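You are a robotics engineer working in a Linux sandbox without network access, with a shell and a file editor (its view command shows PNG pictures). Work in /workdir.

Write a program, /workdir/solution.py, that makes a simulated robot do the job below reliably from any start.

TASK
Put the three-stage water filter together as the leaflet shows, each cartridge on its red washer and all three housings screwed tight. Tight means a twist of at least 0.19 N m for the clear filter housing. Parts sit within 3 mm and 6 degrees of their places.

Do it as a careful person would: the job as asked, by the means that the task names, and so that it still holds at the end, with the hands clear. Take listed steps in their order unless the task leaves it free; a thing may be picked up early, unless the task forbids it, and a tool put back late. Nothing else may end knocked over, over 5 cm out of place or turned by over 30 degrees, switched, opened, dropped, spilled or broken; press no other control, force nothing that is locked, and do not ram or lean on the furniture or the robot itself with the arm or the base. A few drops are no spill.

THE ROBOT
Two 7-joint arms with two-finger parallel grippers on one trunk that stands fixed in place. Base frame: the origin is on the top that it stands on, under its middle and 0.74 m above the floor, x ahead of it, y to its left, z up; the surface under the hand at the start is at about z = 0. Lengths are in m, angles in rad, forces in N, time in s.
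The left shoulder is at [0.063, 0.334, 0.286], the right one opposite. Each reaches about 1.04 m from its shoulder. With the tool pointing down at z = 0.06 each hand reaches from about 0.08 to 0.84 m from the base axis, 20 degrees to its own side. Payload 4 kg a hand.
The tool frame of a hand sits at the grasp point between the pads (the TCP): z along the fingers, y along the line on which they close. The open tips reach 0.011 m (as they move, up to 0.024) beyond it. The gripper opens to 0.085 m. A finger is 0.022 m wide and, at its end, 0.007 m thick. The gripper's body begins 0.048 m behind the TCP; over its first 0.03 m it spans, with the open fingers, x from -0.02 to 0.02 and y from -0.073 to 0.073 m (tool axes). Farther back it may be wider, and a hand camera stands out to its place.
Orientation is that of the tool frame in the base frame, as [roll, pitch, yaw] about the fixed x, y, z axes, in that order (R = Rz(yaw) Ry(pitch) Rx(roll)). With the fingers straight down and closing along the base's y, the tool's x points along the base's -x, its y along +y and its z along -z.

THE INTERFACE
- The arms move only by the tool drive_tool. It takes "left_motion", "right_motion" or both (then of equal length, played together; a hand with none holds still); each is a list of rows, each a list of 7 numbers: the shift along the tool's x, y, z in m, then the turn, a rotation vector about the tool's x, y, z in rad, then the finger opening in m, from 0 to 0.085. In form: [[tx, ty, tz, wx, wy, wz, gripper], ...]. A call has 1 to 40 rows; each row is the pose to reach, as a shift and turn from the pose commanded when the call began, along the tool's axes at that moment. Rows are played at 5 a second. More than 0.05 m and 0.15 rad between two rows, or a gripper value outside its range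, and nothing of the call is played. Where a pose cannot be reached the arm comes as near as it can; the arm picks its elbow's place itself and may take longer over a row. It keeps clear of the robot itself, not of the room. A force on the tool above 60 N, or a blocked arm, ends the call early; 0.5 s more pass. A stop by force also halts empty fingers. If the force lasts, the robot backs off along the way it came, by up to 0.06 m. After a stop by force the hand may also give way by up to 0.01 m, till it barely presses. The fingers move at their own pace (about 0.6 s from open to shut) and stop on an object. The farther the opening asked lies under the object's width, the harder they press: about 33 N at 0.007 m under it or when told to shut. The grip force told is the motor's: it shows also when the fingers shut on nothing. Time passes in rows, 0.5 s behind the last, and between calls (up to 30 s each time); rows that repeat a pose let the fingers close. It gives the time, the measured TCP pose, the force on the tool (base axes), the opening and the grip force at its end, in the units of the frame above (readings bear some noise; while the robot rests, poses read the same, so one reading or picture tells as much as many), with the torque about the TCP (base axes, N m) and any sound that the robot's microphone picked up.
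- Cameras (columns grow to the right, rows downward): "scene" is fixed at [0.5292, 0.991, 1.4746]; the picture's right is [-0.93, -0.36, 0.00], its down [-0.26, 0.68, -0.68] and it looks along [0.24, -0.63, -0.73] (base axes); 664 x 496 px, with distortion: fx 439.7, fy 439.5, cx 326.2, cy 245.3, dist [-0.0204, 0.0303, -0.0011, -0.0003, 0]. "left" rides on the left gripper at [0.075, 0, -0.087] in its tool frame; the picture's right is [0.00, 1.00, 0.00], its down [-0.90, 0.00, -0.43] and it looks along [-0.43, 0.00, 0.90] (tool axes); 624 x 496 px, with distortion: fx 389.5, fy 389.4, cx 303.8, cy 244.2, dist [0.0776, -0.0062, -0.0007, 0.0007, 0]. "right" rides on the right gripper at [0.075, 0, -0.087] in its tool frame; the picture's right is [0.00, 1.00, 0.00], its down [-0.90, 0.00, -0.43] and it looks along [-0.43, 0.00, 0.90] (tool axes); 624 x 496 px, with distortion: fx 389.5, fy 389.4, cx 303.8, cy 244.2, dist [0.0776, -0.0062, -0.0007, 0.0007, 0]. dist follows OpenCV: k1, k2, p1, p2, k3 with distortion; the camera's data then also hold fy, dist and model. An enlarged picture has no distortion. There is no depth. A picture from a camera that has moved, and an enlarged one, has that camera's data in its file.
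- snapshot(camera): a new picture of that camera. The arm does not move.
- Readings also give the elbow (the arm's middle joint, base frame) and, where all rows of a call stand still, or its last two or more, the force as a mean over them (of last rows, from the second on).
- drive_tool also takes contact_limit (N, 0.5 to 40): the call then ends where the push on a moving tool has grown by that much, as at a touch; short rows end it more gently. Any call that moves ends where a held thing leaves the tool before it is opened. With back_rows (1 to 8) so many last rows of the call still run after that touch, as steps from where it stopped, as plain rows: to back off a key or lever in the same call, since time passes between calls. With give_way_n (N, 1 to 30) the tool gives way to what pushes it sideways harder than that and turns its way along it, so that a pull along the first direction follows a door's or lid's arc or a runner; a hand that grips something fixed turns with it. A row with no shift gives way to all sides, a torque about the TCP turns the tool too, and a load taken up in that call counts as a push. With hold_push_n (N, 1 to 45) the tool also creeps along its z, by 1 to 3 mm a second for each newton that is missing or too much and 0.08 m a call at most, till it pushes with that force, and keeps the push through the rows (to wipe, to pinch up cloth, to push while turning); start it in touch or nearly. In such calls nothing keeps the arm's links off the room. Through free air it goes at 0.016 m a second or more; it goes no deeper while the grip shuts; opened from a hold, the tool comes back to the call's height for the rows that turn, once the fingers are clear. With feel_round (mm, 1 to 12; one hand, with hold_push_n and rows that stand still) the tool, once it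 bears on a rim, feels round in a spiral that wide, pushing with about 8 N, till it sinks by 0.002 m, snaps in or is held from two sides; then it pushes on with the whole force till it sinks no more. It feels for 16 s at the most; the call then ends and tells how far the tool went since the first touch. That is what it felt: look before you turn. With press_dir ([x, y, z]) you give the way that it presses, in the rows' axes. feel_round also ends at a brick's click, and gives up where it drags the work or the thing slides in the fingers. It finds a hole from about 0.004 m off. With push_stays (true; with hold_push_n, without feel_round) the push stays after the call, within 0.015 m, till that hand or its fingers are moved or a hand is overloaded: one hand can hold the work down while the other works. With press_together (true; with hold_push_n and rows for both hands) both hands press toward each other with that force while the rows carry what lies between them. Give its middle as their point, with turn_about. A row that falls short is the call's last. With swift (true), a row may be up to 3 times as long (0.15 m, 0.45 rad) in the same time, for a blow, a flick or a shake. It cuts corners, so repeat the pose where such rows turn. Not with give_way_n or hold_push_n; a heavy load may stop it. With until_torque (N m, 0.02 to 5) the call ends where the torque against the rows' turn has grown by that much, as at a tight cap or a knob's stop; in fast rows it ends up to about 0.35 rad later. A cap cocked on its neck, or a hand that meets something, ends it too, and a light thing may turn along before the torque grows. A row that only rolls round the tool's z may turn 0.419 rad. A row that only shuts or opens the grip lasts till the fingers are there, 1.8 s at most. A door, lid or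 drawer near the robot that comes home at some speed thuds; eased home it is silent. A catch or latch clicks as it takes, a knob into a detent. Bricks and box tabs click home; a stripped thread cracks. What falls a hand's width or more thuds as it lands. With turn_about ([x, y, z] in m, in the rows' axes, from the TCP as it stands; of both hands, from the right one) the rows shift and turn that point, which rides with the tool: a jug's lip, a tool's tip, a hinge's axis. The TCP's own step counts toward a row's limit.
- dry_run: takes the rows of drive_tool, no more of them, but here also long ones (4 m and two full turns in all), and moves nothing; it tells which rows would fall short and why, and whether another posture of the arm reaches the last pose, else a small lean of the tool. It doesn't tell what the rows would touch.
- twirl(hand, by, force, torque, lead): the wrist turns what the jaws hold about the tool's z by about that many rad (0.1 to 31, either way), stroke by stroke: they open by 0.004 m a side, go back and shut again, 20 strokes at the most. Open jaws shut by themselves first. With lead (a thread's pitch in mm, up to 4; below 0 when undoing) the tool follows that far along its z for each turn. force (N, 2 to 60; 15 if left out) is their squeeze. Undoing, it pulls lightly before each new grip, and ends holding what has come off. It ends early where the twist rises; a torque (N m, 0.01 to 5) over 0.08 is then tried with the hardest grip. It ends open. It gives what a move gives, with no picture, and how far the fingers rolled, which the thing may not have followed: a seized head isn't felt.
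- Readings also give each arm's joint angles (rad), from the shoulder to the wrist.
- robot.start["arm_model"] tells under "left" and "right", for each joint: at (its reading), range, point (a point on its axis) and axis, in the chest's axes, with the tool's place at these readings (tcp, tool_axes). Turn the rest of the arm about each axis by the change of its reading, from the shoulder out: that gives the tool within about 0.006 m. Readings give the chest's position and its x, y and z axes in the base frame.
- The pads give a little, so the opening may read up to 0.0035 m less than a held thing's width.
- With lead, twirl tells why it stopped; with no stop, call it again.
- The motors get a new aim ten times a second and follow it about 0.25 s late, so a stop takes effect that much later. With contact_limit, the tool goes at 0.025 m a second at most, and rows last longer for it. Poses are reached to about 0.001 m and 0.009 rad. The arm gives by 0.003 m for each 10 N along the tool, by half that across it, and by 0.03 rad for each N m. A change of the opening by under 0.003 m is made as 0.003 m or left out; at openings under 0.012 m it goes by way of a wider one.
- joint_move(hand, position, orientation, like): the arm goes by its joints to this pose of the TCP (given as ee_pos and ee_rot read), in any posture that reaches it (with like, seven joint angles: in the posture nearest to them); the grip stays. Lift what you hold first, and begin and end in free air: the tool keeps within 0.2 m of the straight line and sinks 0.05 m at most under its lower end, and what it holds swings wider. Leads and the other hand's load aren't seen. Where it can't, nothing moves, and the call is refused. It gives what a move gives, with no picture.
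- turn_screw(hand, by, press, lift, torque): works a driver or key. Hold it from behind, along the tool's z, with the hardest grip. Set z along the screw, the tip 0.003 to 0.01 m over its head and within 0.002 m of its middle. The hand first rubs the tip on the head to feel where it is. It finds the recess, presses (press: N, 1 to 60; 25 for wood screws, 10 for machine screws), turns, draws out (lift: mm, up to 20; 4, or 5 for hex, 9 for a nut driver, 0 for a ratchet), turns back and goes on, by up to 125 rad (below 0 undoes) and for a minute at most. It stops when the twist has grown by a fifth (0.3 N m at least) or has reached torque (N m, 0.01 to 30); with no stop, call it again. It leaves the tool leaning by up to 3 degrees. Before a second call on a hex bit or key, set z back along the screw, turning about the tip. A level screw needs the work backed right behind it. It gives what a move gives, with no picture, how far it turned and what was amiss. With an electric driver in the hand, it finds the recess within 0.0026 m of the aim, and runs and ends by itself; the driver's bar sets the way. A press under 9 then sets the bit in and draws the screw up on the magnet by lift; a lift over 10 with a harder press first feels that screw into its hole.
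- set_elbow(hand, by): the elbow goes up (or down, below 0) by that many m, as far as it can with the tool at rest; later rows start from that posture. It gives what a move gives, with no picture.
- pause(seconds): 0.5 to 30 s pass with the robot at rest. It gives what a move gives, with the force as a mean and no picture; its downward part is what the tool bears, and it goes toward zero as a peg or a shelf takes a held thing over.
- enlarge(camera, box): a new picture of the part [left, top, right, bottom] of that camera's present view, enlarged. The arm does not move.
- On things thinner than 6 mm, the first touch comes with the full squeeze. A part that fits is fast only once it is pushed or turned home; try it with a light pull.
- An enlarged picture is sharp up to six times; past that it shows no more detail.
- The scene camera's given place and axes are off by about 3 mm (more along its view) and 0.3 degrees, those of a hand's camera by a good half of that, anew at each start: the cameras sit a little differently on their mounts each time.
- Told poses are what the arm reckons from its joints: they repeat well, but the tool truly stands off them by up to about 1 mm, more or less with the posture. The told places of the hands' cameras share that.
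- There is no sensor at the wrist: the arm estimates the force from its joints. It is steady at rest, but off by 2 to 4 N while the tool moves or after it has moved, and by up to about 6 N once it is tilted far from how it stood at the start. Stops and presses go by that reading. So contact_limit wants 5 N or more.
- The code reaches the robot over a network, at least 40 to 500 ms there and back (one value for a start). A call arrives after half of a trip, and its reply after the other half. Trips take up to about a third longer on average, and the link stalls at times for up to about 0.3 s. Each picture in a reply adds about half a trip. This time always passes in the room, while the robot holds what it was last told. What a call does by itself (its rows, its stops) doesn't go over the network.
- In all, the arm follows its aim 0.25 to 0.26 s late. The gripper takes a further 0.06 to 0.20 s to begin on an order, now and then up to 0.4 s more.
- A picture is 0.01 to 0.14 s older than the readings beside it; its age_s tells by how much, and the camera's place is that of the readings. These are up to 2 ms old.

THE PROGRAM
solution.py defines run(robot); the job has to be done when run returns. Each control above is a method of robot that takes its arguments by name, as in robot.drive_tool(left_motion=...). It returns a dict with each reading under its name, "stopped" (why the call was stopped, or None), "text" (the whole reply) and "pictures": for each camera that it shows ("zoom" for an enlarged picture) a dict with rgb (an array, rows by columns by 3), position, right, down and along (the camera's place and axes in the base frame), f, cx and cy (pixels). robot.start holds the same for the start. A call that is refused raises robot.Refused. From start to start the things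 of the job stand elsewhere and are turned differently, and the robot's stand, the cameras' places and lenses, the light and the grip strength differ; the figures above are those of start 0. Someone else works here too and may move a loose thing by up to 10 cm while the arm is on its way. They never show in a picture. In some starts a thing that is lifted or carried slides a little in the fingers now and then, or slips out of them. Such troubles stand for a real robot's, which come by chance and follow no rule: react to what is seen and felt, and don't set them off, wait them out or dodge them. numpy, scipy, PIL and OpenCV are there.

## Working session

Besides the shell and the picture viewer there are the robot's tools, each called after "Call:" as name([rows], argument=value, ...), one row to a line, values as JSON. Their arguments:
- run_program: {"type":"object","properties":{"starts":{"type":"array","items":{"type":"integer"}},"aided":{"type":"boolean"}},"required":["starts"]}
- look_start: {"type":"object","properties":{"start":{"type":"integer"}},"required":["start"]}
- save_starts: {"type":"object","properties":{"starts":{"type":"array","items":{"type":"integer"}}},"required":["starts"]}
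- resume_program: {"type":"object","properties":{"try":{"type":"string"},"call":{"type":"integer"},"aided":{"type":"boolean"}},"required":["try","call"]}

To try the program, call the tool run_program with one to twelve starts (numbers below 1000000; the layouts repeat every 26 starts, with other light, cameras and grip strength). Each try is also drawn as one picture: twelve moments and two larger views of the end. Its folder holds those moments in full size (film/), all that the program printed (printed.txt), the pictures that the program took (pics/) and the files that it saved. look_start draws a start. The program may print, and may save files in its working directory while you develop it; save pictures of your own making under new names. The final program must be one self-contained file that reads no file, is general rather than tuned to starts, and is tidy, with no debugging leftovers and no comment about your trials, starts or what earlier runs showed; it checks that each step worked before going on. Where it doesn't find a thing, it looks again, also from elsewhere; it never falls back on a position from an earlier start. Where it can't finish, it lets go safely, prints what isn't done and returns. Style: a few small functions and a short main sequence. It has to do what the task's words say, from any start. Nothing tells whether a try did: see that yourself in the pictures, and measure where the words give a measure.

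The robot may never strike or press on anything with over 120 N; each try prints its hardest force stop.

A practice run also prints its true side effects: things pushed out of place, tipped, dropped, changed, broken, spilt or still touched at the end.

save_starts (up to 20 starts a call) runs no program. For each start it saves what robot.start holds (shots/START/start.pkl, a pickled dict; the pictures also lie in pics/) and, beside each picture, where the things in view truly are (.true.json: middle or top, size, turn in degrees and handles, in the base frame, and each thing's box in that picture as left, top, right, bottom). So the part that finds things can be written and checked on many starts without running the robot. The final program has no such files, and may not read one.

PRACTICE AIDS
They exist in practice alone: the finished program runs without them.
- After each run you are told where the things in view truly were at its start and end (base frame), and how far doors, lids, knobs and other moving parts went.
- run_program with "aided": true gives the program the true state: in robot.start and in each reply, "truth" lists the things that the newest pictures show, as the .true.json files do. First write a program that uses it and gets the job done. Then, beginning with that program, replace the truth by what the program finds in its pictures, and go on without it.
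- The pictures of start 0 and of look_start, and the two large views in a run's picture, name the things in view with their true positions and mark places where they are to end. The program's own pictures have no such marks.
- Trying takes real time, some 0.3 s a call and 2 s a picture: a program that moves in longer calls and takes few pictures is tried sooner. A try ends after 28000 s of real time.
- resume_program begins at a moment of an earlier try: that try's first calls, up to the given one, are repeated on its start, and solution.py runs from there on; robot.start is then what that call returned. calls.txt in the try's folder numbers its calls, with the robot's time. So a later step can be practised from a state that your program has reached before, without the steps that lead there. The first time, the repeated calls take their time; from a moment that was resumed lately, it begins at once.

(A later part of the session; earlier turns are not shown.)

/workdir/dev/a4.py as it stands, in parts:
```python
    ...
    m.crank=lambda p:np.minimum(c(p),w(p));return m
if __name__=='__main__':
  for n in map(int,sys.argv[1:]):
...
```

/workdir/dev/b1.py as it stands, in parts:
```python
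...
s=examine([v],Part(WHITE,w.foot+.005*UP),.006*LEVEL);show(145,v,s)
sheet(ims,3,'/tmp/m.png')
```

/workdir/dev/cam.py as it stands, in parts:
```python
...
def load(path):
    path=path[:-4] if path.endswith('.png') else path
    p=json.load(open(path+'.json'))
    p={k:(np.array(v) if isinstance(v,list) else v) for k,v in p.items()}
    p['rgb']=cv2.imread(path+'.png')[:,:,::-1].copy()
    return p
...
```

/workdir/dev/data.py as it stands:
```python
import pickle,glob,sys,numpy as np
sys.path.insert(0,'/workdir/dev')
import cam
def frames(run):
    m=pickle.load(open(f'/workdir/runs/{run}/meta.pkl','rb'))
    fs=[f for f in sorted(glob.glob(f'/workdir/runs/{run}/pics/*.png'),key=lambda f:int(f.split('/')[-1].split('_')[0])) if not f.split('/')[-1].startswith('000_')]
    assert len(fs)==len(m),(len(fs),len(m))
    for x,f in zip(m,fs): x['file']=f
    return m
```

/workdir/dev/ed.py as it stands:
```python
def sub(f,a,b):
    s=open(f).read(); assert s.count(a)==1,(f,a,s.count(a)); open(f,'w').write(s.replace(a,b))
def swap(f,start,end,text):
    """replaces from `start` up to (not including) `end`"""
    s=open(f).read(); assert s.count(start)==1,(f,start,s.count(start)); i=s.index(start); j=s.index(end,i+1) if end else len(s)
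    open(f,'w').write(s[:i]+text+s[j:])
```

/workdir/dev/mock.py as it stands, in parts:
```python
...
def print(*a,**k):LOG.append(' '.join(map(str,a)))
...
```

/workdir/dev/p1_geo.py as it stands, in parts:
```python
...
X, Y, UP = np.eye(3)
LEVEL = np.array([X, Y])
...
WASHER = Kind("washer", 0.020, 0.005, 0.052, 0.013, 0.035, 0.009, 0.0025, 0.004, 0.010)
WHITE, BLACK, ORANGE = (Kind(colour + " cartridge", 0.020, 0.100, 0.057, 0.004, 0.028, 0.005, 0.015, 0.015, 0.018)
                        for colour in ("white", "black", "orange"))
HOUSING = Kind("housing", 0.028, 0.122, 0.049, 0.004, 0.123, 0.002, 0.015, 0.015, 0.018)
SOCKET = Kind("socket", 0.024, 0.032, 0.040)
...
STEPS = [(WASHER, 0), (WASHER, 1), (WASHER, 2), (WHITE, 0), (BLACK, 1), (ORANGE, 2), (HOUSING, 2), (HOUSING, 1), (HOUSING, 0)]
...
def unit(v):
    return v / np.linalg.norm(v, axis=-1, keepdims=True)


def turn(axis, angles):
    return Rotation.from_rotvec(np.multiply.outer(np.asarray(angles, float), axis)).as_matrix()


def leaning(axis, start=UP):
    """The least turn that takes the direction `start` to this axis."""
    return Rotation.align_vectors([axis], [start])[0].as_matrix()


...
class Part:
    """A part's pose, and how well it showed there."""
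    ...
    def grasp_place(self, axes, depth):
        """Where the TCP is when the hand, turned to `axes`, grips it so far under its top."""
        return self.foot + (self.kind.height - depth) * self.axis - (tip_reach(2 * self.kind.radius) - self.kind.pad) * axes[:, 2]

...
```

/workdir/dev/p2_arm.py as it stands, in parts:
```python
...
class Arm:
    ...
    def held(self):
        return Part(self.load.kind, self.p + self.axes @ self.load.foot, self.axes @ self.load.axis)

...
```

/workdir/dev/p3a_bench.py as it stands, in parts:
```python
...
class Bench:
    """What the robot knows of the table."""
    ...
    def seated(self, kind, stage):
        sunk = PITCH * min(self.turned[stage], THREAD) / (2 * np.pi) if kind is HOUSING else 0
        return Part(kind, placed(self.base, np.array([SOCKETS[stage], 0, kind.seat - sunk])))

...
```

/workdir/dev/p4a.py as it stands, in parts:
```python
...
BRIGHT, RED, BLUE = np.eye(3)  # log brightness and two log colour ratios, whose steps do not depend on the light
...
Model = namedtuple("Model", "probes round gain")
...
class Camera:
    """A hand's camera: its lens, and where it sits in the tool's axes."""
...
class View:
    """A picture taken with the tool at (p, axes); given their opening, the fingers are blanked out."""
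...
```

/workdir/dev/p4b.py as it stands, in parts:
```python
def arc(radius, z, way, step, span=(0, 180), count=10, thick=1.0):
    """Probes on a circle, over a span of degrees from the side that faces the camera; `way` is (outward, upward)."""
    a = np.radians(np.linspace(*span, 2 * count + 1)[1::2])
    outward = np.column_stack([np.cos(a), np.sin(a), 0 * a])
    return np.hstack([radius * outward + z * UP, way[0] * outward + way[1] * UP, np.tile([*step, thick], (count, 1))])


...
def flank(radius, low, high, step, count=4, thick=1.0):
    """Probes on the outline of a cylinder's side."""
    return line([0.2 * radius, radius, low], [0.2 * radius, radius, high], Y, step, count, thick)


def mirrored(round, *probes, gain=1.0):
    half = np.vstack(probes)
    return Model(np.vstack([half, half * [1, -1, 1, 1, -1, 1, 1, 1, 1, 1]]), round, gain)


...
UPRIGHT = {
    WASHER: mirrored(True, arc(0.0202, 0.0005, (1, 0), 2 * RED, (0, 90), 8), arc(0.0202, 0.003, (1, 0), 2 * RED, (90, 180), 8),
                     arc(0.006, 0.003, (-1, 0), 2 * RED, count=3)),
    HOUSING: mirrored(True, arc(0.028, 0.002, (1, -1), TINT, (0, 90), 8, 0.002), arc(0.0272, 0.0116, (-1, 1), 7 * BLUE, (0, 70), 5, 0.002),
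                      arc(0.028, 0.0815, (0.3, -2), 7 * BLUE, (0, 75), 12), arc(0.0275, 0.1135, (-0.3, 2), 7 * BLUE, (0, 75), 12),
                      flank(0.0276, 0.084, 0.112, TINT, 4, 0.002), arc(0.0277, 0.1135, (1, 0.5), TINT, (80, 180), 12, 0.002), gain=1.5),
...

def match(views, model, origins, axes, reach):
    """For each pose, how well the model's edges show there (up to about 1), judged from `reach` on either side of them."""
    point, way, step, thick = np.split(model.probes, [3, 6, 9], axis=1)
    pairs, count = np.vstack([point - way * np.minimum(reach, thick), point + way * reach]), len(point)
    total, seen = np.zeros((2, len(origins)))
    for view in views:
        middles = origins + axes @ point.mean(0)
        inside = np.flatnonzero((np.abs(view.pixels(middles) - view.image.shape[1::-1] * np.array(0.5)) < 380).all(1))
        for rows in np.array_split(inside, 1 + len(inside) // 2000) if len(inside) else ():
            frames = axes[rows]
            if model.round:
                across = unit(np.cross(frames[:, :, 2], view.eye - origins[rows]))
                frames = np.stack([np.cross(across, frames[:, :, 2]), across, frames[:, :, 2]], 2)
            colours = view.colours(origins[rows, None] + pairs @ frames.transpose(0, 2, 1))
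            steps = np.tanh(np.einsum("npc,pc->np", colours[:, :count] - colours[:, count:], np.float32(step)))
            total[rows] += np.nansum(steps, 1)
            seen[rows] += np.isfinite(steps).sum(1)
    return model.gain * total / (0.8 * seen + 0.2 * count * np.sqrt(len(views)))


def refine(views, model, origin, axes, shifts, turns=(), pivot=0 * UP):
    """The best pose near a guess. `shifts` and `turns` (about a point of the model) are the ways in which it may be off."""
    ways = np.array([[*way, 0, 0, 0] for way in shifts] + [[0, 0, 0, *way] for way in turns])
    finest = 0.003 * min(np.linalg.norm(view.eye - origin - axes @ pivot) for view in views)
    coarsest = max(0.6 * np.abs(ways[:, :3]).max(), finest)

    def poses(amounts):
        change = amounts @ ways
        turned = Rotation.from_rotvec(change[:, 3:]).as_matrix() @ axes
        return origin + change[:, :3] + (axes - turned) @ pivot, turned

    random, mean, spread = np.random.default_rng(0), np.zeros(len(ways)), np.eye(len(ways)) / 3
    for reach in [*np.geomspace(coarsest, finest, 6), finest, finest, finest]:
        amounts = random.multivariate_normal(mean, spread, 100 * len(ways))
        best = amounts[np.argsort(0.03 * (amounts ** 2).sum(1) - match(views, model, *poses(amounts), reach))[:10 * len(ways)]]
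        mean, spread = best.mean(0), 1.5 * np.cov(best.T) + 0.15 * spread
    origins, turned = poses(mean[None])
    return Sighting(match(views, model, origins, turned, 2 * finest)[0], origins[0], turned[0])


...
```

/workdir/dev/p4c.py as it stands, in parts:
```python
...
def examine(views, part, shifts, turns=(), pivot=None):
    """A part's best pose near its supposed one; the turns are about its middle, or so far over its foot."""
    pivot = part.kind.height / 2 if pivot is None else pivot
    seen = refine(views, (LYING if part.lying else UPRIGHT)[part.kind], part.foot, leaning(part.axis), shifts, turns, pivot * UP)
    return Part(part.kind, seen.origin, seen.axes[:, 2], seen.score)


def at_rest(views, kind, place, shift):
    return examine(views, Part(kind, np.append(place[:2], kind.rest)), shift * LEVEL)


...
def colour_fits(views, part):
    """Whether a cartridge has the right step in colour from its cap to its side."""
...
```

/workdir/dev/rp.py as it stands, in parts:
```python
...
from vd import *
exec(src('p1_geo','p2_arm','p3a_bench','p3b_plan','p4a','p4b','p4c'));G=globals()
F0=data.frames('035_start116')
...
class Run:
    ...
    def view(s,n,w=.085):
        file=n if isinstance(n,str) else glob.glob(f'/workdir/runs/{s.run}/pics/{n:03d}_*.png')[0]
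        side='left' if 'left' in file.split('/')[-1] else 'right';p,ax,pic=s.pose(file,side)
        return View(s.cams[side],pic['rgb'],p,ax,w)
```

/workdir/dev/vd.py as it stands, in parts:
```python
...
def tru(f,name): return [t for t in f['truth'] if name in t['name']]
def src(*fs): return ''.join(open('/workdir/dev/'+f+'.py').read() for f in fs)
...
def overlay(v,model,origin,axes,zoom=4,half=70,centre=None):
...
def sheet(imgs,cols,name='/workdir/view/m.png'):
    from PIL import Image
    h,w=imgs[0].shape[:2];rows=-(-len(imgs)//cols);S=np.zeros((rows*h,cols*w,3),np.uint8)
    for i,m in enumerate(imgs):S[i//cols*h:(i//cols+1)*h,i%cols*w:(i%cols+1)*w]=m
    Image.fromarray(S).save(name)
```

```bash
cd /workdir/dev; cat > b2.py <<'EOF'
# dataset of in-hand frames: (view data, nominal load, true middle or None)
from rp import *
NEAR=pickle.load(open('near.pkl','rb'))
print([t for t in NEAR[-30]['truth'] if 'cart' in t['name']][0])
KN={WHITE:'white',BLACK:'black',ORANGE:'orange',HOUSING:'filter housing'}
D=[]
for i,f in enumerate(NEAR):
    if f['tag'][0]!='peek' or f['tag'][1]=='washer':continue
    g=NEAR[i-1]
    if g['tag'][0]!='pick' or g['run']!=f['run']:continue
    C=[(np.linalg.norm(t['centre']-f['p']),k,t) for k,n in KN.items() for t in tru(f,n) if 'tray' not in t['name']]
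    if not C:continue
    d,kind,t=min(C,key=lambda c:c[0])
    if d>.07 or abs(f['width']-2*kind.radius)>.006:continue
    T=[u for u in tru(g,KN[kind]) if 'tray' not in u['name']]
    if not T:continue
    u=min(T,key=lambda u:np.linalg.norm((u['centre']-g['p'])[:2]))
    if u['tilt']>1 or abs(u['centre'][2]-kind.height/2-kind.rest)>.002:continue
    part=Part(kind,np.array([*u['centre'][:2],kind.rest]));p=part.grasp_place(g['axes'],.015)
    D.append(dict({k:f[k] for k in('file','p','axes','width','eye','matrix')},kind=kind.name,foot=(part.foot-p)@g['axes']*[1,0,1],axis=unit(UP@g['axes']*[1,0,1]),centre=np.array(t['centre']),tilt=t['tilt']))
for r in sorted(glob.glob('/workdir/runs/028*')+glob.glob('/workdir/runs/030*')+glob.glob('/workdir/runs/036*')):
    R=Run(r.split('/')[-1]);calls=[l.split()[-1] for l in open(r+'/calls.txt')]
    S=[i for i,c in enumerate(calls) if c=='snapshot'];assert len(S)==len(R.files)
    for j,i in enumerate(S):
        if calls[i-2:i]==['joint_move','drive_tool'] and j>12 and S[j-1]-S[j-2]==2:
            v,g=R.view(R.files[j]),R.view(R.files[j-1]);best=None
            if v.p[2]<.14:continue
            for kind in KN:
                s=at_rest([g],kind,g.p+g.axes[:,2]*.0,.012)
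                if (kind is HOUSING or colour_fits([g],s)) and (best is None or s.score>best.score):best=s
            if best.score<.5:continue
            kind=best.kind;p=best.grasp_place(g.axes,.015)
            D.append(dict(file=R.files[j],p=v.p,axes=v.axes,width=2*kind.radius,eye=v.camera.eye,matrix=v.camera.matrix,kind=kind.name,foot=(best.foot-p)@g.axes*[1,0,1],axis=unit(UP@g.axes*[1,0,1]),centre=None,tilt=None))
import collections;print(collections.Counter((d['kind'],d['centre'] is None) for d in D))
pickle.dump(D,open('inhand.pkl','wb'))
EOF
time python3 b2.py; nproc
```

```text
{'name': 'white sediment cartridge', 'centre': [0.375, -0.315, 0.054], 'size': [0.04, 0.038, 0.1], 'yaw': 90.0, 'tilt': 0, 'foot_top_z': [0.004, 0.104]}
Counter({('housing', False): 102, ('housing', True): 96, ('white cartridge', False): 39, ('black cartridge', False): 36, ('orange cartridge', False): 35, ('white cartridge', True): 30, ('black cartridge', True): 30, ('orange cartridge', True): 30})
2
real	0m45.685s
user	0m44.183s
sys	0m1.462s
```

```bash
cd /workdir/dev; cat > b3.py <<'EOF'
from vd import *
exec(src('p1_geo','p2_arm','p3a_bench','p3b_plan','p4a','p4b','p4c'));G=globals()
D=pickle.load(open('inhand.pkl','rb'));K={k.name:k for k in(WHITE,BLACK,ORANGE,HOUSING)}
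def view(f):
    p=cam.load(f['file']);c=Camera(p,f['p'],f['axes']);c.eye,c.matrix=f['eye'],f['matrix'];return View(c,p['rgb'],f['p'],f['axes'],f['width'])
def nominal(d):return Part(K[d['kind']],d['p']+d['axes']@d['foot'],d['axes']@d['axis'])
def old(v,d,held):
    ax=d['axes'];shifts, swing = [0.012 * UP, 0.004 * np.cross(ax[:, 1], UP)], [0.06 * ax[:, 1]]
    return examine([v], replace(held, foot=held.foot - 0.004 * UP), shifts, swing, -d['foot']@d['axis'])
def rel(d,held,s):
    side=np.cross(d['axes'][:,1],UP);return (held.foot-s.foot)[2]*1e3,(s.foot-held.foot)@side*1e3,np.degrees((s.axis-held.axis)@side)
def name(d):return d['file'].split('/')[-3]+'/'+d['file'].split('/')[-1][:3]
if __name__=='__main__':
  for kn in K:
    print(kn);E=[]
    for d in D:
        if d['kind']!=kn:continue
        v,h=view(d),nominal(d);s=old(v,d,h);r=rel(d,h,s);tilt=np.degrees(np.arcsin(-d['axis'][0]))
        t=None if d['centre'] is None else ((h.middle-d['centre'])[2]*1e3,(d['centre']-h.middle)@np.cross(d['axes'][:,1],UP)*1e3,d['tilt'])
        E.append(r)
        if abs(r[0])>1.5 or abs(r[1])>1.3 or s.score<.5 or t and t[0]>1.5:print(f'  {name(d)} grip {tilt:.0f} score {s.score:.2f} slide/side/swing',np.round(r,1),'true slide, mid side, tilt',t and np.round(t,1))
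    print('  median',np.median(E,0),'mad',np.median(np.abs(E-np.median(E,0)),0))
EOF
time python3 b3.py
```

```text
white cartridge
  019_start13/133 grip -0 score 0.71 slide/side/swing [-0.4 -1.5  0.2] true slide, mid side, tilt [ 0.4 -0.4  0. ]
  019_start3/134 grip -0 score 0.66 slide/side/swing [-2.  -1.3 -0.3] true slide, mid side, tilt [-0.2 -0.5  1. ]
  019_start6/132 grip 0 score 0.78 slide/side/swing [-0.6 -1.4 -0. ] true slide, mid side, tilt [0.2 0.1 0. ]
  019_start7/132 grip 30 score 0.48 slide/side/swing [-0.9 -2.3  0.3] true slide, mid side, tilt [-0.1  0.4  0. ]
  020_start19/131 grip 31 score 0.49 slide/side/swing [-0.7 -0.5 -0.1] true slide, mid side, tilt [-0.5  1.2  0. ]
  021_start18/188 grip 30 score 0.53 slide/side/swing [-1.7 -1.5 -0.4] true slide, mid side, tilt [-0.6 -0.8  1. ]
  023_start22/131 grip 0 score 0.64 slide/side/swing [-1.6  0.5 -0.5] true slide, mid side, tilt [-1.2  0.5  0. ]
  023_start25/131 grip 0 score 0.76 slide/side/swing [-1.5  0.3 -0.9] true slide, mid side, tilt [-0.7 -0.5  1. ]
  024_start22/128 grip -0 score 0.65 slide/side/swing [-1.  -1.6  0.3] true slide, mid side, tilt [ 0.4 -0.8  1. ]
  024_start25/129 grip -0 score 0.76 slide/side/swing [-1.7 -0.5 -0.5] true slide, mid side, tilt [ 0.  -1.1  0. ]
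  026_start12/153 grip -0 score 0.46 slide/side/swing [-2.5 -2.3 -0.3] true slide, mid side, tilt [-0.7 -0.4  0. ]
  026_start22/186 grip -0 score 0.67 slide/side/swing [-1.1 -1.4  0.4] true slide, mid side, tilt [ 0.  -0.4  0. ]
  027_start21/196 grip 21 score 0.64 slide/side/swing [-0.5  1.6 -1.4] true slide, mid side, tilt [-0.   0.3  0. ]
  027_start7/144 grip 30 score 0.50 slide/side/swing [-0.9 -2.4  0.4] true slide, mid side, tilt [-0.2 -0.4  0. ]
  027_start9/136 grip -0 score 0.69 slide/side/swing [ 4.7 -0.6  0. ] true slide, mid side, tilt [5.5 0.5 0. ]
  029_start18/201 grip 30 score 0.57 slide/side/swing [-0.1 -1.5 -0.3] true slide, mid side, tilt [ 1.2 -0.8  0. ]
  035_start111/137 grip -20 score 0.67 slide/side/swing [-2.8 -3.2  1.2] true slide, mid side, tilt [-1.  -1.4  0. ]
  035_start116/115 grip -0 score 0.51 slide/side/swing [-1.8 -1.4 -0.7] true slide, mid side, tilt [-0.5 -0.4  0. ]
  028_start100/136 grip -0 score 0.68 slide/side/swing [-2.  -1.3 -0.2] true slide, mid side, tilt None
  028_start104/136 grip -0 score 0.72 slide/side/swing [-1.3 -1.3  0.1] true slide, mid side, tilt None
  030_start107/132 grip 0 score 0.57 slide/side/swing [-2.8 -0.7 -0.9] true slide, mid side, tilt None
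  030_start108/138 grip 0 score 0.73 slide/side/swing [ 4.4  0.5 -0.4] true slide, mid side, tilt None
  030_start111/140 grip -20 score 0.67 slide/side/swing [-2.1 -2.6  1. ] true slide, mid side, tilt None
  030_start116/116 grip -0 score 0.49 slide/side/swing [-1.7 -1.2  0.1] true slide, mid side, tilt None
  036_start118/139 grip -0 score 0.68 slide/side/swing [16.1 -0.5 -0.4] true slide, mid side, tilt None
  036_start119/138 grip -10 score 0.77 slide/side/swing [-1.6 -0.5  0.3] true slide, mid side, tilt None
  036_start121/135 grip -0 score 0.67 slide/side/swing [-0.3 -2.2  0.3] true slide, mid side, tilt None
  036_start123/137 grip -20 score 0.64 slide/side/swing [-3.9 -2.5  0.8] true slide, mid side, tilt None
  036_start124/135 grip 0 score 0.47 slide/side/swing [-3.  -0.5 -1.6] true slide, mid side, tilt None
  036_start125/137 grip -20 score 0.60 slide/side/swing [ 6.3 -3.3  3.1] true slide, mid side, tilt None
  036_start129/133 grip -0 score 0.50 slide/side/swing [-2.4 -0.6 -1.1] true slide, mid side, tilt None
  median [-0.87 -0.53 -0.31] mad [0.4  0.7  0.29]
black cartridge
  019_start10/157 grip -0 score 0.79 slide/side/swing [-0.2 -1.4  0.3] true slide, mid side, tilt [-0.1 -0.3  0. ]
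  019_start11/147 grip 0 score 0.74 slide/side/swing [ 5.6  0.6 -0.2] true slide, mid side, tilt [5.2 0.2 1. ]
  019_start3/160 grip 0 score 0.79 slide/side/swing [ 1.4 -1.6 -1.1] true slide, mid side, tilt [ 0.8 -1.4  1. ]
  019_start9/149 grip -0 score 0.87 slide/side/swing [ 0.1 -1.6  0.5] true slide, mid side, tilt [-0.4 -0.5  0. ]
  026_start5/234 grip 20 score 0.76 slide/side/swing [ 0.6  1.7 -0.6] true slide, mid side, tilt [-0.   0.8  0. ]
  028_start102/162 grip 0 score 0.79 slide/side/swing [ 0.5  1.5 -0.5] true slide, mid side, tilt None
  030_start113/164 grip -0 score 0.69 slide/side/swing [2.5 1.1 0.2] true slide, mid side, tilt None
  030_start114/154 grip -0 score 0.68 slide/side/swing [ 2.1 -0.3  0.8] true slide, mid side, tilt None
  030_start116/139 grip -0 score 0.73 slide/side/swing [3.1 0.7 0.2] true slide, mid side, tilt None
  036_start119/162 grip 0 score 0.88 slide/side/swing [ 0.2  1.9 -0.4] true slide, mid side, tilt None
  036_start124/159 grip -0 score 0.83 slide/side/swing [ 0.4 -1.7  0.5] true slide, mid side, tilt None
  036_start128/156 grip 0 score 0.84 slide/side/swing [ 2.6  2.7 -1. ] true slide, mid side, tilt None
  median [-0.01  0.28 -0.17] mad [0.37 0.57 0.27]
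orange cartridge
  019_start10/179 grip 20 score 0.80 slide/side/swing [ 0.2 -1.5  0. ] true slide, mid side, tilt [-0.  -1.7  0. ]
  019_start13/181 grip 20 score 0.86 slide/side/swing [-0.7 -1.4  0.5] true slide, mid side, tilt [ 0.6 -1.4  0. ]
  019_start15/185 grip 20 score 0.81 slide/side/swing [ 0.7  1.3 -0. ] true slide, mid side, tilt [0.4 0.9 1. ]
  019_start4/178 grip 20 score 0.80 slide/side/swing [0.4 1.3 0.2] true slide, mid side, tilt [-0.1  1.8  0. ]
  028_start104/179 grip 10 score 0.89 slide/side/swing [-1.1 -2.   0.5] true slide, mid side, tilt None
  030_start106/200 grip 10 score 0.83 slide/side/swing [-1.8 -0.2 -0.1] true slide, mid side, tilt None
  030_start112/181 grip 20 score 0.83 slide/side/swing [ 0.7  4.1 -0.9] true slide, mid side, tilt None
  median [-0.29  0.05 -0.13] mad [0.34 0.36 0.21]
housing
  019_start1/203 grip 30 score 0.70 slide/side/swing [ 0.9  1.9 -0.3] true slide, mid side, tilt [0.4 0.8 0. ]
  019_start10/296 grip 20 score 0.64 slide/side/swing [ 4.1  1.6 -1.1] true slide, mid side, tilt [ 4.2 -0.8  2. ]
  019_start10/367 grip 10 score 0.62 slide/side/swing [ 1.2 -0.3 -1. ] true slide, mid side, tilt [ 5.9 -0.3  1. ]
  019_start11/198 grip 30 score 0.68 slide/side/swing [2.2 2.7 0.5] true slide, mid side, tilt [-0.   1.1  0. ]
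  019_start13/209 grip 30 score 0.74 slide/side/swing [ 3.3  1.8 -1.3] true slide, mid side, tilt [ 2.6 -0.2  2. ]
  019_start16/198 grip 30 score 0.64 slide/side/swing [ 1.   2.1 -0.1] true slide, mid side, tilt [-0.7  0.3  1. ]
  019_start16/288 grip 20 score 0.53 slide/side/swing [-0.8  1.3 -0.6] true slide, mid side, tilt [-0.3  1.2  1. ]
  019_start3/374 grip 10 score 0.68 slide/side/swing [ 2.9 -0.3  0.2] true slide, mid side, tilt [2.3 0.7 0. ]
  019_start6/302 grip 20 score 0.59 slide/side/swing [1.5 0.5 0.4] true slide, mid side, tilt [-0.3  0.   0. ]
  019_start7/203 grip -0 score 0.61 slide/side/swing [-3.3 -1.2  0.3] true slide, mid side, tilt [-1.1  0.7  0. ]
  019_start8/201 grip 30 score 0.67 slide/side/swing [0.8 2.5 0.1] true slide, mid side, tilt [-0.   1.9  0. ]
  019_start9/199 grip 30 score 0.69 slide/side/swing [1.3 2.1 0.1] true slide, mid side, tilt [0.1 1.1 0. ]
  020_start19/201 grip -0 score 0.61 slide/side/swing [11.1  4.4 -1.4] true slide, mid side, tilt [11.5  2.4  2. ]
  020_start19/454 grip 30 score 0.66 slide/side/swing [ 2.9  6.3 -2.4] true slide, mid side, tilt [0.1 3.  3. ]
  021_start18/414 grip 30 score 0.68 slide/side/swing [1.7 0.2 0.6] true slide, mid side, tilt [-0.5 -0.2  0. ]
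  021_start20/296 grip 20 score 0.69 slide/side/swing [-1.7 -0.6 -0.5] true slide, mid side, tilt [0.2 0.  0. ]
  024_start23/312 grip 30 score 0.69 slide/side/swing [2.1 0.5 0.3] true slide, mid side, tilt [-0.1 -1.   0. ]
  024_start25/593 grip 10 score 0.71 slide/side/swing [ 0.5 -1.9  0.8] true slide, mid side, tilt [ 0.6 -0.7  0. ]
  026_start1/329 grip 30 score 0.71 slide/side/swing [3.3 0.5 0.9] true slide, mid side, tilt [-0.1 -0.9  0. ]
  026_start12/429 grip 0 score 0.65 slide/side/swing [ 1.8 -0.6  0.5] true slide, mid side, tilt [0.1 0.2 0. ]
  026_start5/378 grip -10 score 0.50 slide/side/swing [-0.8 -0.7  0.7] true slide, mid side, tilt [-0.9  0.8  1. ]
  027_start13/410 grip 30 score 0.73 slide/side/swing [ 4.6  3.9 -2.9] true slide, mid side, tilt [4.6 0.2 3. ]
  027_start13/506 grip 20 score 0.66 slide/side/swing [-0.9 -1.6  0.6] true slide, mid side, tilt [ 0.7 -0.6  0. ]
  027_start21/627 grip 30 score 0.61 slide/side/swing [ 0.8  2.1 -0.6] true slide, mid side, tilt [0.5 0.7 0. ]
  027_start7/631 grip 30 score 0.72 slide/side/swing [ 2.2 -0.   0.7] true slide, mid side, tilt [ 0.2 -1.1  0. ]
  027_start9/382 grip 30 score 0.72 slide/side/swing [ 2.8  5.3 -2.3] true slide, mid side, tilt [0.7 1.3 3. ]
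  027_start9/723 grip -10 score 0.47 slide/side/swing [0.3 1.2 0.3] true slide, mid side, tilt [0.1 1.9 1. ]
  029_start30/447 grip 30 score 0.71 slide/side/swing [2.1 1.  1.3] true slide, mid side, tilt [-0.3  0.4  1. ]
  029_start30/540 grip 20 score 0.63 slide/side/swing [ 0.9  1.7 -0. ] true slide, mid side, tilt [-1.3  0.3  0. ]
  029_start30/665 grip 10 score 0.73 slide/side/swing [ 1.4 -1.3  1.1] true slide, mid side, tilt [-0.7 -1.4  0. ]
  029_start31/441 grip -10 score 0.64 slide/side/swing [6.2 0.9 0.5] true slide, mid side, tilt [7.4 1.9 0. ]
  035_start106/222 grip -29 score 0.10 slide/side/swing [ 0.9 -0.5  0.5] true slide, mid side, tilt [-1.8 -0.3  9. ]
  035_start106/298 grip -29 score 0.12 slide/side/swing [-0.4 -1.8  1. ] true slide, mid side, tilt [-2.7 -1.4  9. ]
  035_start106/413 grip -30 score 0.14 slide/side/swing [ 1.1 -3.3  1.5] true slide, mid side, tilt [-0.6 -1.5 10. ]
  035_start111/211 grip -10 score 0.59 slide/side/swing [-2.5 -0.9  0.4] true slide, mid side, tilt [0.1 0.6 0. ]
  035_start111/387 grip 30 score 0.66 slide/side/swing [1.8 0.6 0.2] true slide, mid side, tilt [-1.1 -0.3  1. ]
  028_start100/432 grip -0 score 0.73 slide/side/swing [ 6.1 -2.2  0.8] true slide, mid side, tilt None
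  028_start101/461 grip 20 score 0.73 slide/side/swing [ 6.3  1.8 -2.3] true slide, mid side, tilt None
  028_start103/372 grip 20 score 0.63 slide/side/swing [ 1.7  1.2 -0.1] true slide, mid side, tilt None
  028_start104/298 grip -0 score 0.67 slide/side/swing [-3.7 -0.9 -0.1] true slide, mid side, tilt None
  028_start105/206 grip 30 score 0.66 slide/side/swing [ 0.8 -1.8  0.7] true slide, mid side, tilt None
  030_start107/207 grip 30 score 0.65 slide/side/swing [ 1.7 -0.3  0.9] true slide, mid side, tilt None
  030_start108/211 grip 30 score 0.70 slide/side/swing [ 1.6 -0.5  0.6] true slide, mid side, tilt None
  030_start108/309 grip 20 score 0.61 slide/side/swing [-1.9 -0.6 -0.1] true slide, mid side, tilt None
  030_start109/282 grip -11 score 0.58 slide/side/swing [-3.  -1.7  0.9] true slide, mid side, tilt None
  030_start110/210 grip 30 score 0.68 slide/side/swing [ 3.5  2.8 -0.5] true slide, mid side, tilt None
  030_start112/299 grip 30 score 0.71 slide/side/swing [ 2.8  5.9 -2.9] true slide, mid side, tilt None
  030_start112/541 grip 30 score 0.68 slide/side/swing [2.1 1.  0.4] true slide, mid side, tilt None
  030_start115/205 grip 30 score 0.68 slide/side/swing [1.9 0.1 0.7] true slide, mid side, tilt None
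  030_start115/380 grip 20 score 0.61 slide/side/swing [-3.2 -1.5 -0.3] true slide, mid side, tilt None
  030_start116/283 grip 0 score 0.57 slide/side/swing [27.8  2.2 -1.2] true slide, mid side, tilt None
  030_start117/209 grip 30 score 0.68 slide/side/swing [ 0.3 -1.5  0.6] true slide, mid side, tilt None
  030_start117/306 grip 20 score 0.69 slide/side/swing [-2.  -0.9  0.1] true slide, mid side, tilt None
  036_start118/213 grip 30 score 0.74 slide/side/swing [ 0.4  2.  -2.8] true slide, mid side, tilt None
  036_start118/359 grip 20 score 0.66 slide/side/swing [ 3.4  2.  -1.7] true slide, mid side, tilt None
  036_start121/209 grip 30 score 0.69 slide/side/swing [-0.5 -1.6  0.5] true slide, mid side, tilt None
  036_start121/397 grip 20 score 0.66 slide/side/swing [-1.2 -1.6  0.6] true slide, mid side, tilt None
  036_start121/497 grip 10 score 0.71 slide/side/swing [ 0.1 -1.3  0.5] true slide, mid side, tilt None
  036_start122/310 grip 10 score 0.69 slide/side/swing [-5.6 -1.2 -0.7] true slide, mid side, tilt None
  036_start122/388 grip 30 score 0.69 slide/side/swing [ 2.5 -0.2  1. ] true slide, mid side, tilt None
  036_start123/213 grip -0 score 0.54 slide/side/swing [ 4.4  4.4 -1.6] true slide, mid side, tilt None
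  036_start125/305 grip 10 score 0.76 slide/side/swing [1.5 1.3 0.2] true slide, mid side, tilt None
  036_start125/383 grip 30 score 0.72 slide/side/swing [-1.4 -1.6 -0.3] true slide, mid side, tilt None
  036_start125/454 grip 30 score 0.67 slide/side/swing [ 0.8  1.4 -0.3] true slide, mid side, tilt None
  036_start125/597 grip 30 score 0.68 slide/side/swing [ 0.2  1.6 -0.1] true slide, mid side, tilt None
  036_start125/667 grip 30 score 0.75 slide/side/swing [ 7.5  6.4 -4.4] true slide, mid side, tilt None
  036_start126/207 grip 30 score 0.73 slide/side/swing [2.2 0.5 0.4] true slide, mid side, tilt None
  036_start127/209 grip 30 score 0.71 slide/side/swing [2.7 1.2 1.2] true slide, mid side, tilt None
  036_start129/329 grip 20 score 0.65 slide/side/swing [-5.9 -3.9  0.4] true slide, mid side, tilt None
  median [ 0.37 -0.01  0.25] mad [0.56 0.68 0.31]
real	0m20.865s
user	0m20.226s
sys	0m1.157s
```

```bash
cd /workdir/dev; cat > b4.py <<'EOF'
from b3 import *
ims=[]
W=[d for d in D if d['kind']=='white cartridge']
for d in W[::4][:17]+[d for d in W if '125' in name(d)[:12]]:
    v,h=view(d),nominal(d);m=UPRIGHT[WHITE]
    im=overlay(v,Model(m.probes[::6],True,1),h.foot,leaning(h.axis),1,115);im=cv2.convertScaleAbs(im,alpha=1.3);cv2.putText(im,name(d),(2,12),0,.45,(255,255,0));ims.append(im)
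sheet(ims,6,'/tmp/m.png')
EOF
python3 b4.py
```

```text
(no output)
```

View /tmp/m.png

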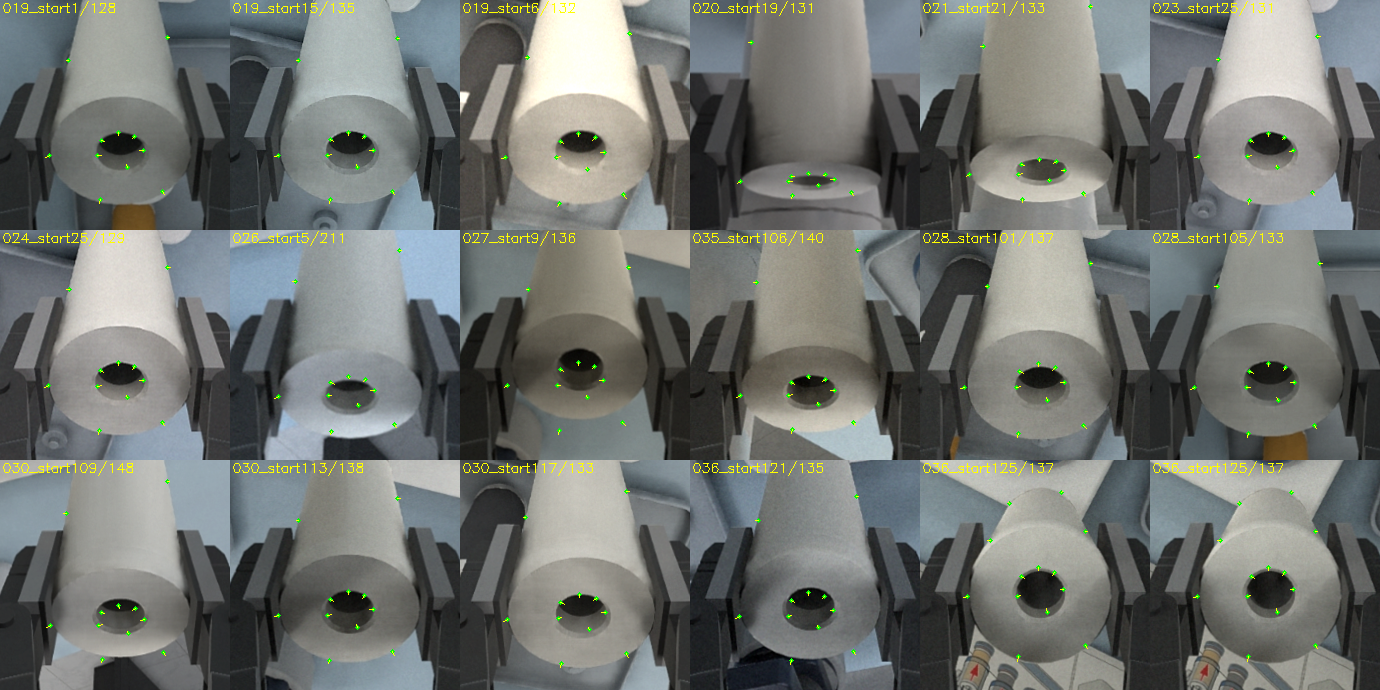

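```bash
cd /workdir/dev; cat > b5.py <<'EOF'
from b3 import *
import re
s=src('p4b') if 'def match' in src('p4b') else src('p4a')
i=s.index('def match');j=s.index('def refine')
exec(s[i:j].replace("total[rows] += np.nansum(steps, 1)","total[rows] += np.nansum(np.abs(steps) if id(model) in FREE else steps, 1)"))
FREE=set()
def free(m):FREE.add(id(m));return m
def outline(step,th=1.):
    return [arc(0.0199, 0.0984, (1, 0.5), step, (100, 180), 6,th),flank(0.0194, 0.01, 0.07, step, 4,th),arc(0.02, 0, (1, -1), step, (0, 75), 8,th)]
hole=lambda k=3:[arc(0.00645, 0.0984, (-1, 0), k * BRIGHT, (0,100), 12)]
near=lambda k:[arc(0.0199, 0.0984, (-1, 1), k*BRIGHT, (0, 70), 6)]
M={'old':UPRIGHT[WHITE],
 'abs':free(Model(UPRIGHT[WHITE].probes,True,1)),
 'b6':free(mirrored(True,*hole(),*outline(6*BRIGHT))),
 'b6n':free(mirrored(True,*hole(),*outline(6*BRIGHT),*near(6))),
 'b6c':free(mirrored(True,*hole(),*outline(6*BRIGHT),*outline(10*BLUE))),
 'b6cn':free(mirrored(True,*hole(),*outline(6*BRIGHT),*outline(10*BLUE),*near(6))),
 'b6cnt':free(mirrored(True,*hole(),*outline(6*BRIGHT,.002),*outline(10*BLUE,.002),*near(6))),
}
def new(v,d,held,m):
    ax=d['axes'];shifts, swing = [0.012 * UP, 0.004 * np.cross(ax[:, 1], UP)], [0.06 * ax[:, 1]]
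    s=refine([v],m,held.foot-.004*UP,leaning(held.axis),shifts,swing,-d['foot']@d['axis']*UP);return Part(held.kind,s.origin,s.axes[:,2],s.score)
def test(M,kn='white cartridge'):
    W=[(d,view(d),nominal(d)) for d in D if d['kind']==kn]
    for mn,m in M.items():
        E=[];S=[];P=[];rng=np.random.default_rng(1)
        for d,v,h in W:
            s=new(v,d,h,m);r=np.array(rel(d,h,s));S.append(s.score)
            t=h.middle if d['centre'] is None else d['centre']
            if d['centre'] is not None or r[0]<3.5 or '125' in name(d)[:12]:E.append([r[0]-(h.middle-t)[2]*1e3,r[1],r[2],d['centre'] is not None])
            if '036_start125' in name(d):bad=r
            for k in range(2):
                R=turn(d['axes'][:,1],rng.normal(0,.025));up=rng.uniform(2,16)*1e-3-max(r[0],0)*1e-3
                g=Part(h.kind,d['p']+R@(h.foot-d['p'])+up*UP,R@h.axis);q=new(v,d,g,m);P.append(np.abs(np.array(rel(d,s,q)))[:2])
        E=np.array(E)[:,:3];P=np.array(P)
        print(f'{mn:6} n {len(E)} mean',E.mean(0),'sd',E.std(0),'max',np.abs(E).max(0),'score',np.percentile(S,[0,10,50]),'125',bad,'perturbed >2mm',(P>2).mean(0),'max',P.max(0),flush=True)
if __name__=='__main__':test(M)
EOF
time python3 b5.py
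```

```text
old    n 67 mean [-0.91 -0.61 -0.24] sd [1.16 1.04 0.65] max [6.33 3.33 3.08] score [0.46 0.51 0.69] 125 [ 6.33 -3.33  3.08] perturbed >2mm [0.01 0.08] max [5.2  7.06]
abs    n 67 mean [-0.91 -0.61 -0.24] sd [1.16 1.04 0.65] max [6.33 3.33 3.08] score [0.46 0.51 0.69] 125 [ 6.33 -3.33  3.08] perturbed >2mm [0.01 0.08] max [5.2  7.06]
b6     n 66 mean [-0.8  -0.66 -0.22] sd [1.66 2.2  1.15] max [4.24 7.2  3.4 ] score [0.29 0.46 0.65] 125 [ 2.2  -2.09  1.86] perturbed >2mm [0.09 0.17] max [6.46 7.43]
b6n    n 63 mean [ 0.08 -1.    0.43] sd [1.94 2.24 1.72] max [6.3  7.15 4.97] score [0.35 0.44 0.58] 125 [ 3.8  -3.84  3.13] perturbed >2mm [0.09 0.14] max [9.36 8.29]
b6c    n 66 mean [-0.46 -2.34  0.88] sd [2.17 3.71 1.86] max [5.87 9.39 4.86] score [0.17 0.23 0.32] 125 [ 2.82 -1.57  1.68] perturbed >2mm [0.2 0.2] max [ 9.64 12.02]
b6cn   n 61 mean [ 0.97 -2.65  1.71] sd [3.07 3.69 2.22] max [13.67  9.39  5.39] score [0.12 0.24 0.3 ] 125 [ 4.89 -2.83  2.87] perturbed >2mm [0.22 0.18] max [10.43 11.81]
b6cnt  n 61 mean [ 0.54 -2.35  1.42] sd [2.56 3.63 2.21] max [7.13 9.36 5.4 ] score [0.19 0.24 0.3 ] 125 [ 4.68 -2.23  2.46] perturbed >2mm [0.17 0.12] max [11.91  9.94]
real	0m35.152s
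user	0m35.152s
sys	0m0.405s
```

```bash
cd /workdir/dev; python3 - <<'EOF'
from ed import *
sub('b5.py','''else steps, 1)"))
FREE=set()''','''else steps, 1)"),G)
FREE=G['FREE']=set();match=G['match']''')
EOF
time python3 b5.py
```

```text
old    n 67 mean [-0.91 -0.61 -0.24] sd [1.16 1.04 0.65] max [6.33 3.33 3.08] score [0.46 0.51 0.69] 125 [ 6.33 -3.33  3.08] perturbed >2mm [0.01 0.08] max [5.2  7.06]
abs    n 67 mean [-0.81 -0.28 -0.31] sd [0.63 1.07 0.55] max [3.49 3.1  1.64] score [0.58 0.62 0.71] 125 [-1.81 -2.33  1.6 ] perturbed >2mm [0.01 0.04] max [ 2.82 10.01]
b6     n 67 mean [-0.48  0.61 -0.73] sd [0.56 1.   0.5 ] max [1.74 4.21 2.41] score [0.7  0.75 0.8 ] 125 [-1.25  0.17  0.  ] perturbed >2mm [0.   0.01] max [0.55 3.5 ]
b6n    n 67 mean [-0.3   0.68 -0.6 ] sd [0.69 0.98 0.6 ] max [2.03 4.14 2.42] score [0.64 0.68 0.73] 125 [-1.05  0.17  0.08] perturbed >2mm [0.01 0.01] max [3.59 7.01]
b6c    n 67 mean [-0.57  0.29 -0.59] sd [0.55 0.95 0.44] max [1.79 3.25 1.56] score [0.57 0.63 0.7 ] 125 [-1.46  0.11 -0.03] perturbed >2mm [0.01 0.01] max [ 5.1  13.65]
b6cn   n 67 mean [-0.47  0.26 -0.45] sd [0.66 0.87 0.48] max [2.11 2.72 1.58] score [0.54 0.6  0.66] 125 [-1.2   0.09  0.08] perturbed >2mm [0.   0.01] max [1.41 4.57]
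b6cnt  n 67 mean [-0.46  0.2  -0.41] sd [0.67 0.86 0.45] max [2.14 2.73 1.57] score [0.54 0.6  0.66] 125 [-1.23  0.1   0.06] perturbed >2mm [0.   0.01] max [1.33 7.12]
real	0m34.349s
user	0m34.211s
sys	0m0.598s
```

```bash
cd /workdir/runs; python3 - <<'EOF'
import glob,re,collections,numpy as np
S=collections.defaultdict(list)
for f in sorted(glob.glob('*/log.txt')+glob.glob('02[3-9]*/printed.txt')):
    for l in open(f):
        m=re.match(r'\d+ +(check|peek|screw|put) ([a-z ]+?) (-?\d\.\d\d) moved',l)
        if m:S[m[1],m[2]].append((float(m[3]),f.split('/')[0]))
for k,v in sorted(S.items()):
    s=np.array([x[0] for x in v]);print(k,len(s),np.percentile(s,[0,2,10,50]).round(2),sorted(v)[:4])
EOF
```

```text
('check', 'black cartridge') 19 [0.84 0.84 0.86 0.89] [(0.84, '024_start24'), (0.84, '027_start7'), (0.86, '026_start12'), (0.86, '026_start5')]
('check', 'housing') 51 [0.37 0.4  0.51 0.66] [(0.37, '026_start5'), (0.4, '029_start31'), (0.48, '035_start106'), (0.51, '027_start9')]
('check', 'orange cartridge') 18 [0.85 0.85 0.86 0.89] [(0.85, '027_start21'), (0.86, '024_start25'), (0.86, '026_start12'), (0.86, '035_start111')]
('check', 'washer') 78 [0.66 0.68 0.69 0.73] [(0.66, '027_start9'), (0.67, '023_start22'), (0.68, '024_start25'), (0.69, '023_start25')]
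('check', 'white cartridge') 23 [0.74 0.75 0.78 0.85] [(0.74, '029_start18'), (0.77, '027_start7'), (0.78, '026_start12'), (0.8, '035_start106')]
('peek', 'black cartridge') 44 [0.45 0.48 0.53 0.74] [(0.45, '024_start22'), (0.48, '024_start22'), (0.48, '024_start24'), (0.5, '024_start22')]
('peek', 'housing') 82 [0.14 0.15 0.24 0.66] [(0.14, '029_start18'), (0.15, '024_start24'), (0.15, '024_start24'), (0.18, '024_start24')]
('peek', 'orange cartridge') 48 [0.24 0.36 0.49 0.76] [(0.24, '024_start23'), (0.37, '029_start30'), (0.39, '024_start23'), (0.45, '035_start106')]
('peek', 'socket') 78 [0.4  0.47 0.54 0.72] [(0.4, '029_start31'), (0.46, '023_start25'), (0.47, '024_start25'), (0.5, '027_start2')]
('peek', 'washer') 142 [0.32 0.34 0.39 0.7 ] [(0.32, '029_start2'), (0.33, '027_start2'), (0.34, '026_start22'), (0.34, '027_start18')]
('peek', 'white cartridge') 63 [-0.04  0.03  0.35  0.64] [(-0.04, '027_start2'), (0.02, '027_start2'), (0.06, '027_start2'), (0.09, '029_start38')]
('put', 'housing') 18 [0.25 0.26 0.29 0.56] [(0.25, '035_start106'), (0.28, '024_start24'), (0.3, '024_start23'), (0.3, '035_start106')]
('put', 'orange cartridge') 1 [0.57 0.57 0.57 0.57] [(0.57, '026_start5')]
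('put', 'washer') 13 [0.3  0.3  0.31 0.51] [(0.3, '027_start9'), (0.31, '027_start18'), (0.31, '027_start21'), (0.32, '023_start25')]
('put', 'white cartridge') 5 [0.67 0.67 0.67 0.69] [(0.67, '027_start18'), (0.68, '027_start18'), (0.69, '027_start13'), (0.69, '027_start18')]
('screw', 'black cartridge') 18 [0.59 0.59 0.67 0.75] [(0.59, '024_start24'), (0.59, '029_start18'), (0.7, '027_start21'), (0.71, '035_start111')]
('screw', 'housing') 51 [0.55 0.58 0.6  0.69] [(0.55, '027_start21'), (0.58, '027_start9'), (0.59, '027_start13'), (0.59, '027_start9')]
('screw', 'orange cartridge') 18 [0.67 0.68 0.71 0.78] [(0.67, '035_start111'), (0.7, '024_start25'), (0.71, '029_start18'), (0.73, '026_start12')]
('screw', 'white cartridge') 15 [0.67 0.67 0.7  0.77] [(0.67, '029_start31'), (0.68, '035_start106'), (0.73, '024_start23'), (0.73, '024_start25')]
```

```bash
cd /workdir/dev; cat > b6.py <<'EOF'
# true and false confirm scores, from all clean runs and aided runs: every picture that has a stack in view
from rp import *
import collections
NEAR=pickle.load(open('near.pkl','rb'))
def view(f):
    p=cam.load(f['file']);c=Camera(p,f['p'],f['axes']);c.eye,c.matrix=f['eye'],f['matrix'];return View(c,p['rgb'],f['p'],f['axes'],f['width'])
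S=collections.defaultdict(list);base={}
for f in NEAR:
    B=[t for t in f['truth'] if 'base' in t['name']]
    if B:base[f['run']]=np.array([*B[0]['centre'][:2],np.radians(B[0]['yaw'])])
    t=f['tag']
    if t[0] not in('check','peek') or len(t)<3 or t[2] is None or f['run'] not in base:continue
    b=Bench(base=base[f['run']]);st=t[2];v=view(f);cart=STEPS[3+st][0]
    def sc(kind):
        p=b.seated(kind,st);s=examine([v],p,.006*LEVEL);return s.score,np.linalg.norm(s.foot-p.foot)*1e3,f['run']+'/'+f['file'].split('/')[-1][:3]
    if t[0]=='check':
        if t[1]=='washer':S['T check washer'].append(sc(WASHER));S['F check '+cart.name].append(sc(cart));S['F socket under washer'].append(sc(SOCKET))
        elif t[1]=='housing':S['T check housing'].append(sc(HOUSING));S['T check through '+cart.name].append(sc(cart))
        else:S['T check '+cart.name].append(sc(cart));S['F check housing'].append(sc(HOUSING))
    elif t[1]=='washer':S['T peek socket'].append(sc(SOCKET));S['F washer'].append(sc(WASHER))
    elif t[1]=='housing':S['T peek '+cart.name].append(sc(cart))
    else:S['T peek washer'].append(sc(WASHER))
for k,v in sorted(S.items()):
    s=np.array([x[0] for x in v]);T=k[0]=='T';v=sorted(v)
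    print(f'{k:34}',len(s),np.percentile(s,[0,2,10,50] if T else[50,90,98,100]).round(2),[(round(float(a),2),round(float(b),1),c) for a,b,c in (v[:3] if T else v[-3:])])
EOF
time python3 b6.py
```

```text
F check black cartridge            44 [0.17 0.26 0.28 0.3 ] [(0.26, 8.5, '019_start8/087'), (0.28, 11.2, '035_start116/078'), (0.3, 10.5, '019_start13/094')]
F check housing                    111 [0.16 0.2  0.25 0.29] [(0.25, 4.6, '019_start11/132'), (0.28, 2.4, '026_start5/240'), (0.29, 5.1, '029_start31/183')]
F check orange cartridge           44 [0.15 0.21 0.22 0.24] [(0.21, 9.4, '026_start12/138'), (0.21, 6.4, '019_start10/110'), (0.24, 7.8, '020_start11/109')]
F check white cartridge            44 [0.19 0.27 0.31 0.31] [(0.31, 0.3, '024_start23/068'), (0.31, 4.5, '026_start5/073'), (0.31, 0.8, '023_start23/069')]
F socket under washer              132 [0.12 0.2  0.22 0.23] [(0.22, 13.8, '019_start1/087'), (0.22, 13.2, '035_start106/069'), (0.23, 13.0, '026_start22/124')]
F washer                           132 [0.01 0.03 0.04 0.06] [(0.05, 4.2, '024_start25/104'), (0.05, 3.0, '019_start16/100'), (0.06, 2.7, '021_start20/105')]
T check black cartridge            36 [0.84 0.84 0.86 0.89] [(0.84, 0.7, '024_start24/240'), (0.84, 0.5, '027_start7/171'), (0.84, 1.3, '019_start7/160')]
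T check housing                    97 [0.37 0.47 0.52 0.67] [(0.37, 0.9, '026_start5/386'), (0.4, 0.4, '029_start31/447'), (0.47, 1.0, '035_start106/488')]
T check orange cartridge           35 [0.85 0.85 0.86 0.9 ] [(0.85, 0.1, '021_start21/188'), (0.85, 0.3, '027_start21/248'), (0.86, 0.6, '035_start111/191')]
T check through black cartridge    33 [0.43 0.5  0.66 0.78] [(0.43, 1.1, '026_start12/358'), (0.53, 1.7, '026_start22/409'), (0.64, 0.6, '019_start3/303')]
T check through orange cartridge   35 [0.46 0.5  0.67 0.75] [(0.46, 0.4, '026_start12/228'), (0.52, 0.6, '027_start21/273'), (0.53, 0.9, '021_start21/213')]
T check through white cartridge    29 [0.3  0.41 0.62 0.76] [(0.3, 1.6, '026_start12/435'), (0.5, 1.6, '029_start30/671'), (0.59, 0.8, '021_start17/512')]
T check washer                     132 [0.66 0.68 0.7  0.72] [(0.66, 0.3, '027_start9/121'), (0.67, 0.8, '021_start20/115'), (0.68, 1.5, '023_start22/115')]
T check white cartridge            40 [0.73 0.74 0.78 0.85] [(0.73, 1.4, '021_start18/197'), (0.74, 1.6, '029_start18/207'), (0.77, 1.0, '027_start7/151')]
T peek black cartridge             34 [0.61 0.61 0.64 0.73] [(0.61, 1.0, '035_start111/309'), (0.61, 0.6, '027_start21/420'), (0.62, 2.3, '020_start19/389')]
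T peek orange cartridge            42 [0.   0.   0.49 0.77] [(0.0, 0.0, '035_start106/234'), (0.0, 0.0, '035_start106/309'), (0.0, 0.0, '035_start106/424')]
T peek socket                      132 [0.4  0.47 0.54 0.72] [(0.4, 0.7, '029_start31/127'), (0.42, 0.1, '021_start20/105'), (0.46, 2.0, '023_start25/104')]
T peek washer                      117 [0.   0.18 0.67 0.72] [(0.0, 0.0, '027_start18/344'), (0.0, 0.0, '027_start18/414'), (0.0, 0.0, '027_start18/484')]
T peek white cartridge             39 [-0.13 -0.03  0.    0.68] [(-0.13, 3.4, '026_start1/601'), (0.0, 0.0, '026_start1/662'), (0.0, 0.0, '026_start1/723')]
real	0m32.898s
user	0m31.877s
sys	0m1.787s
```

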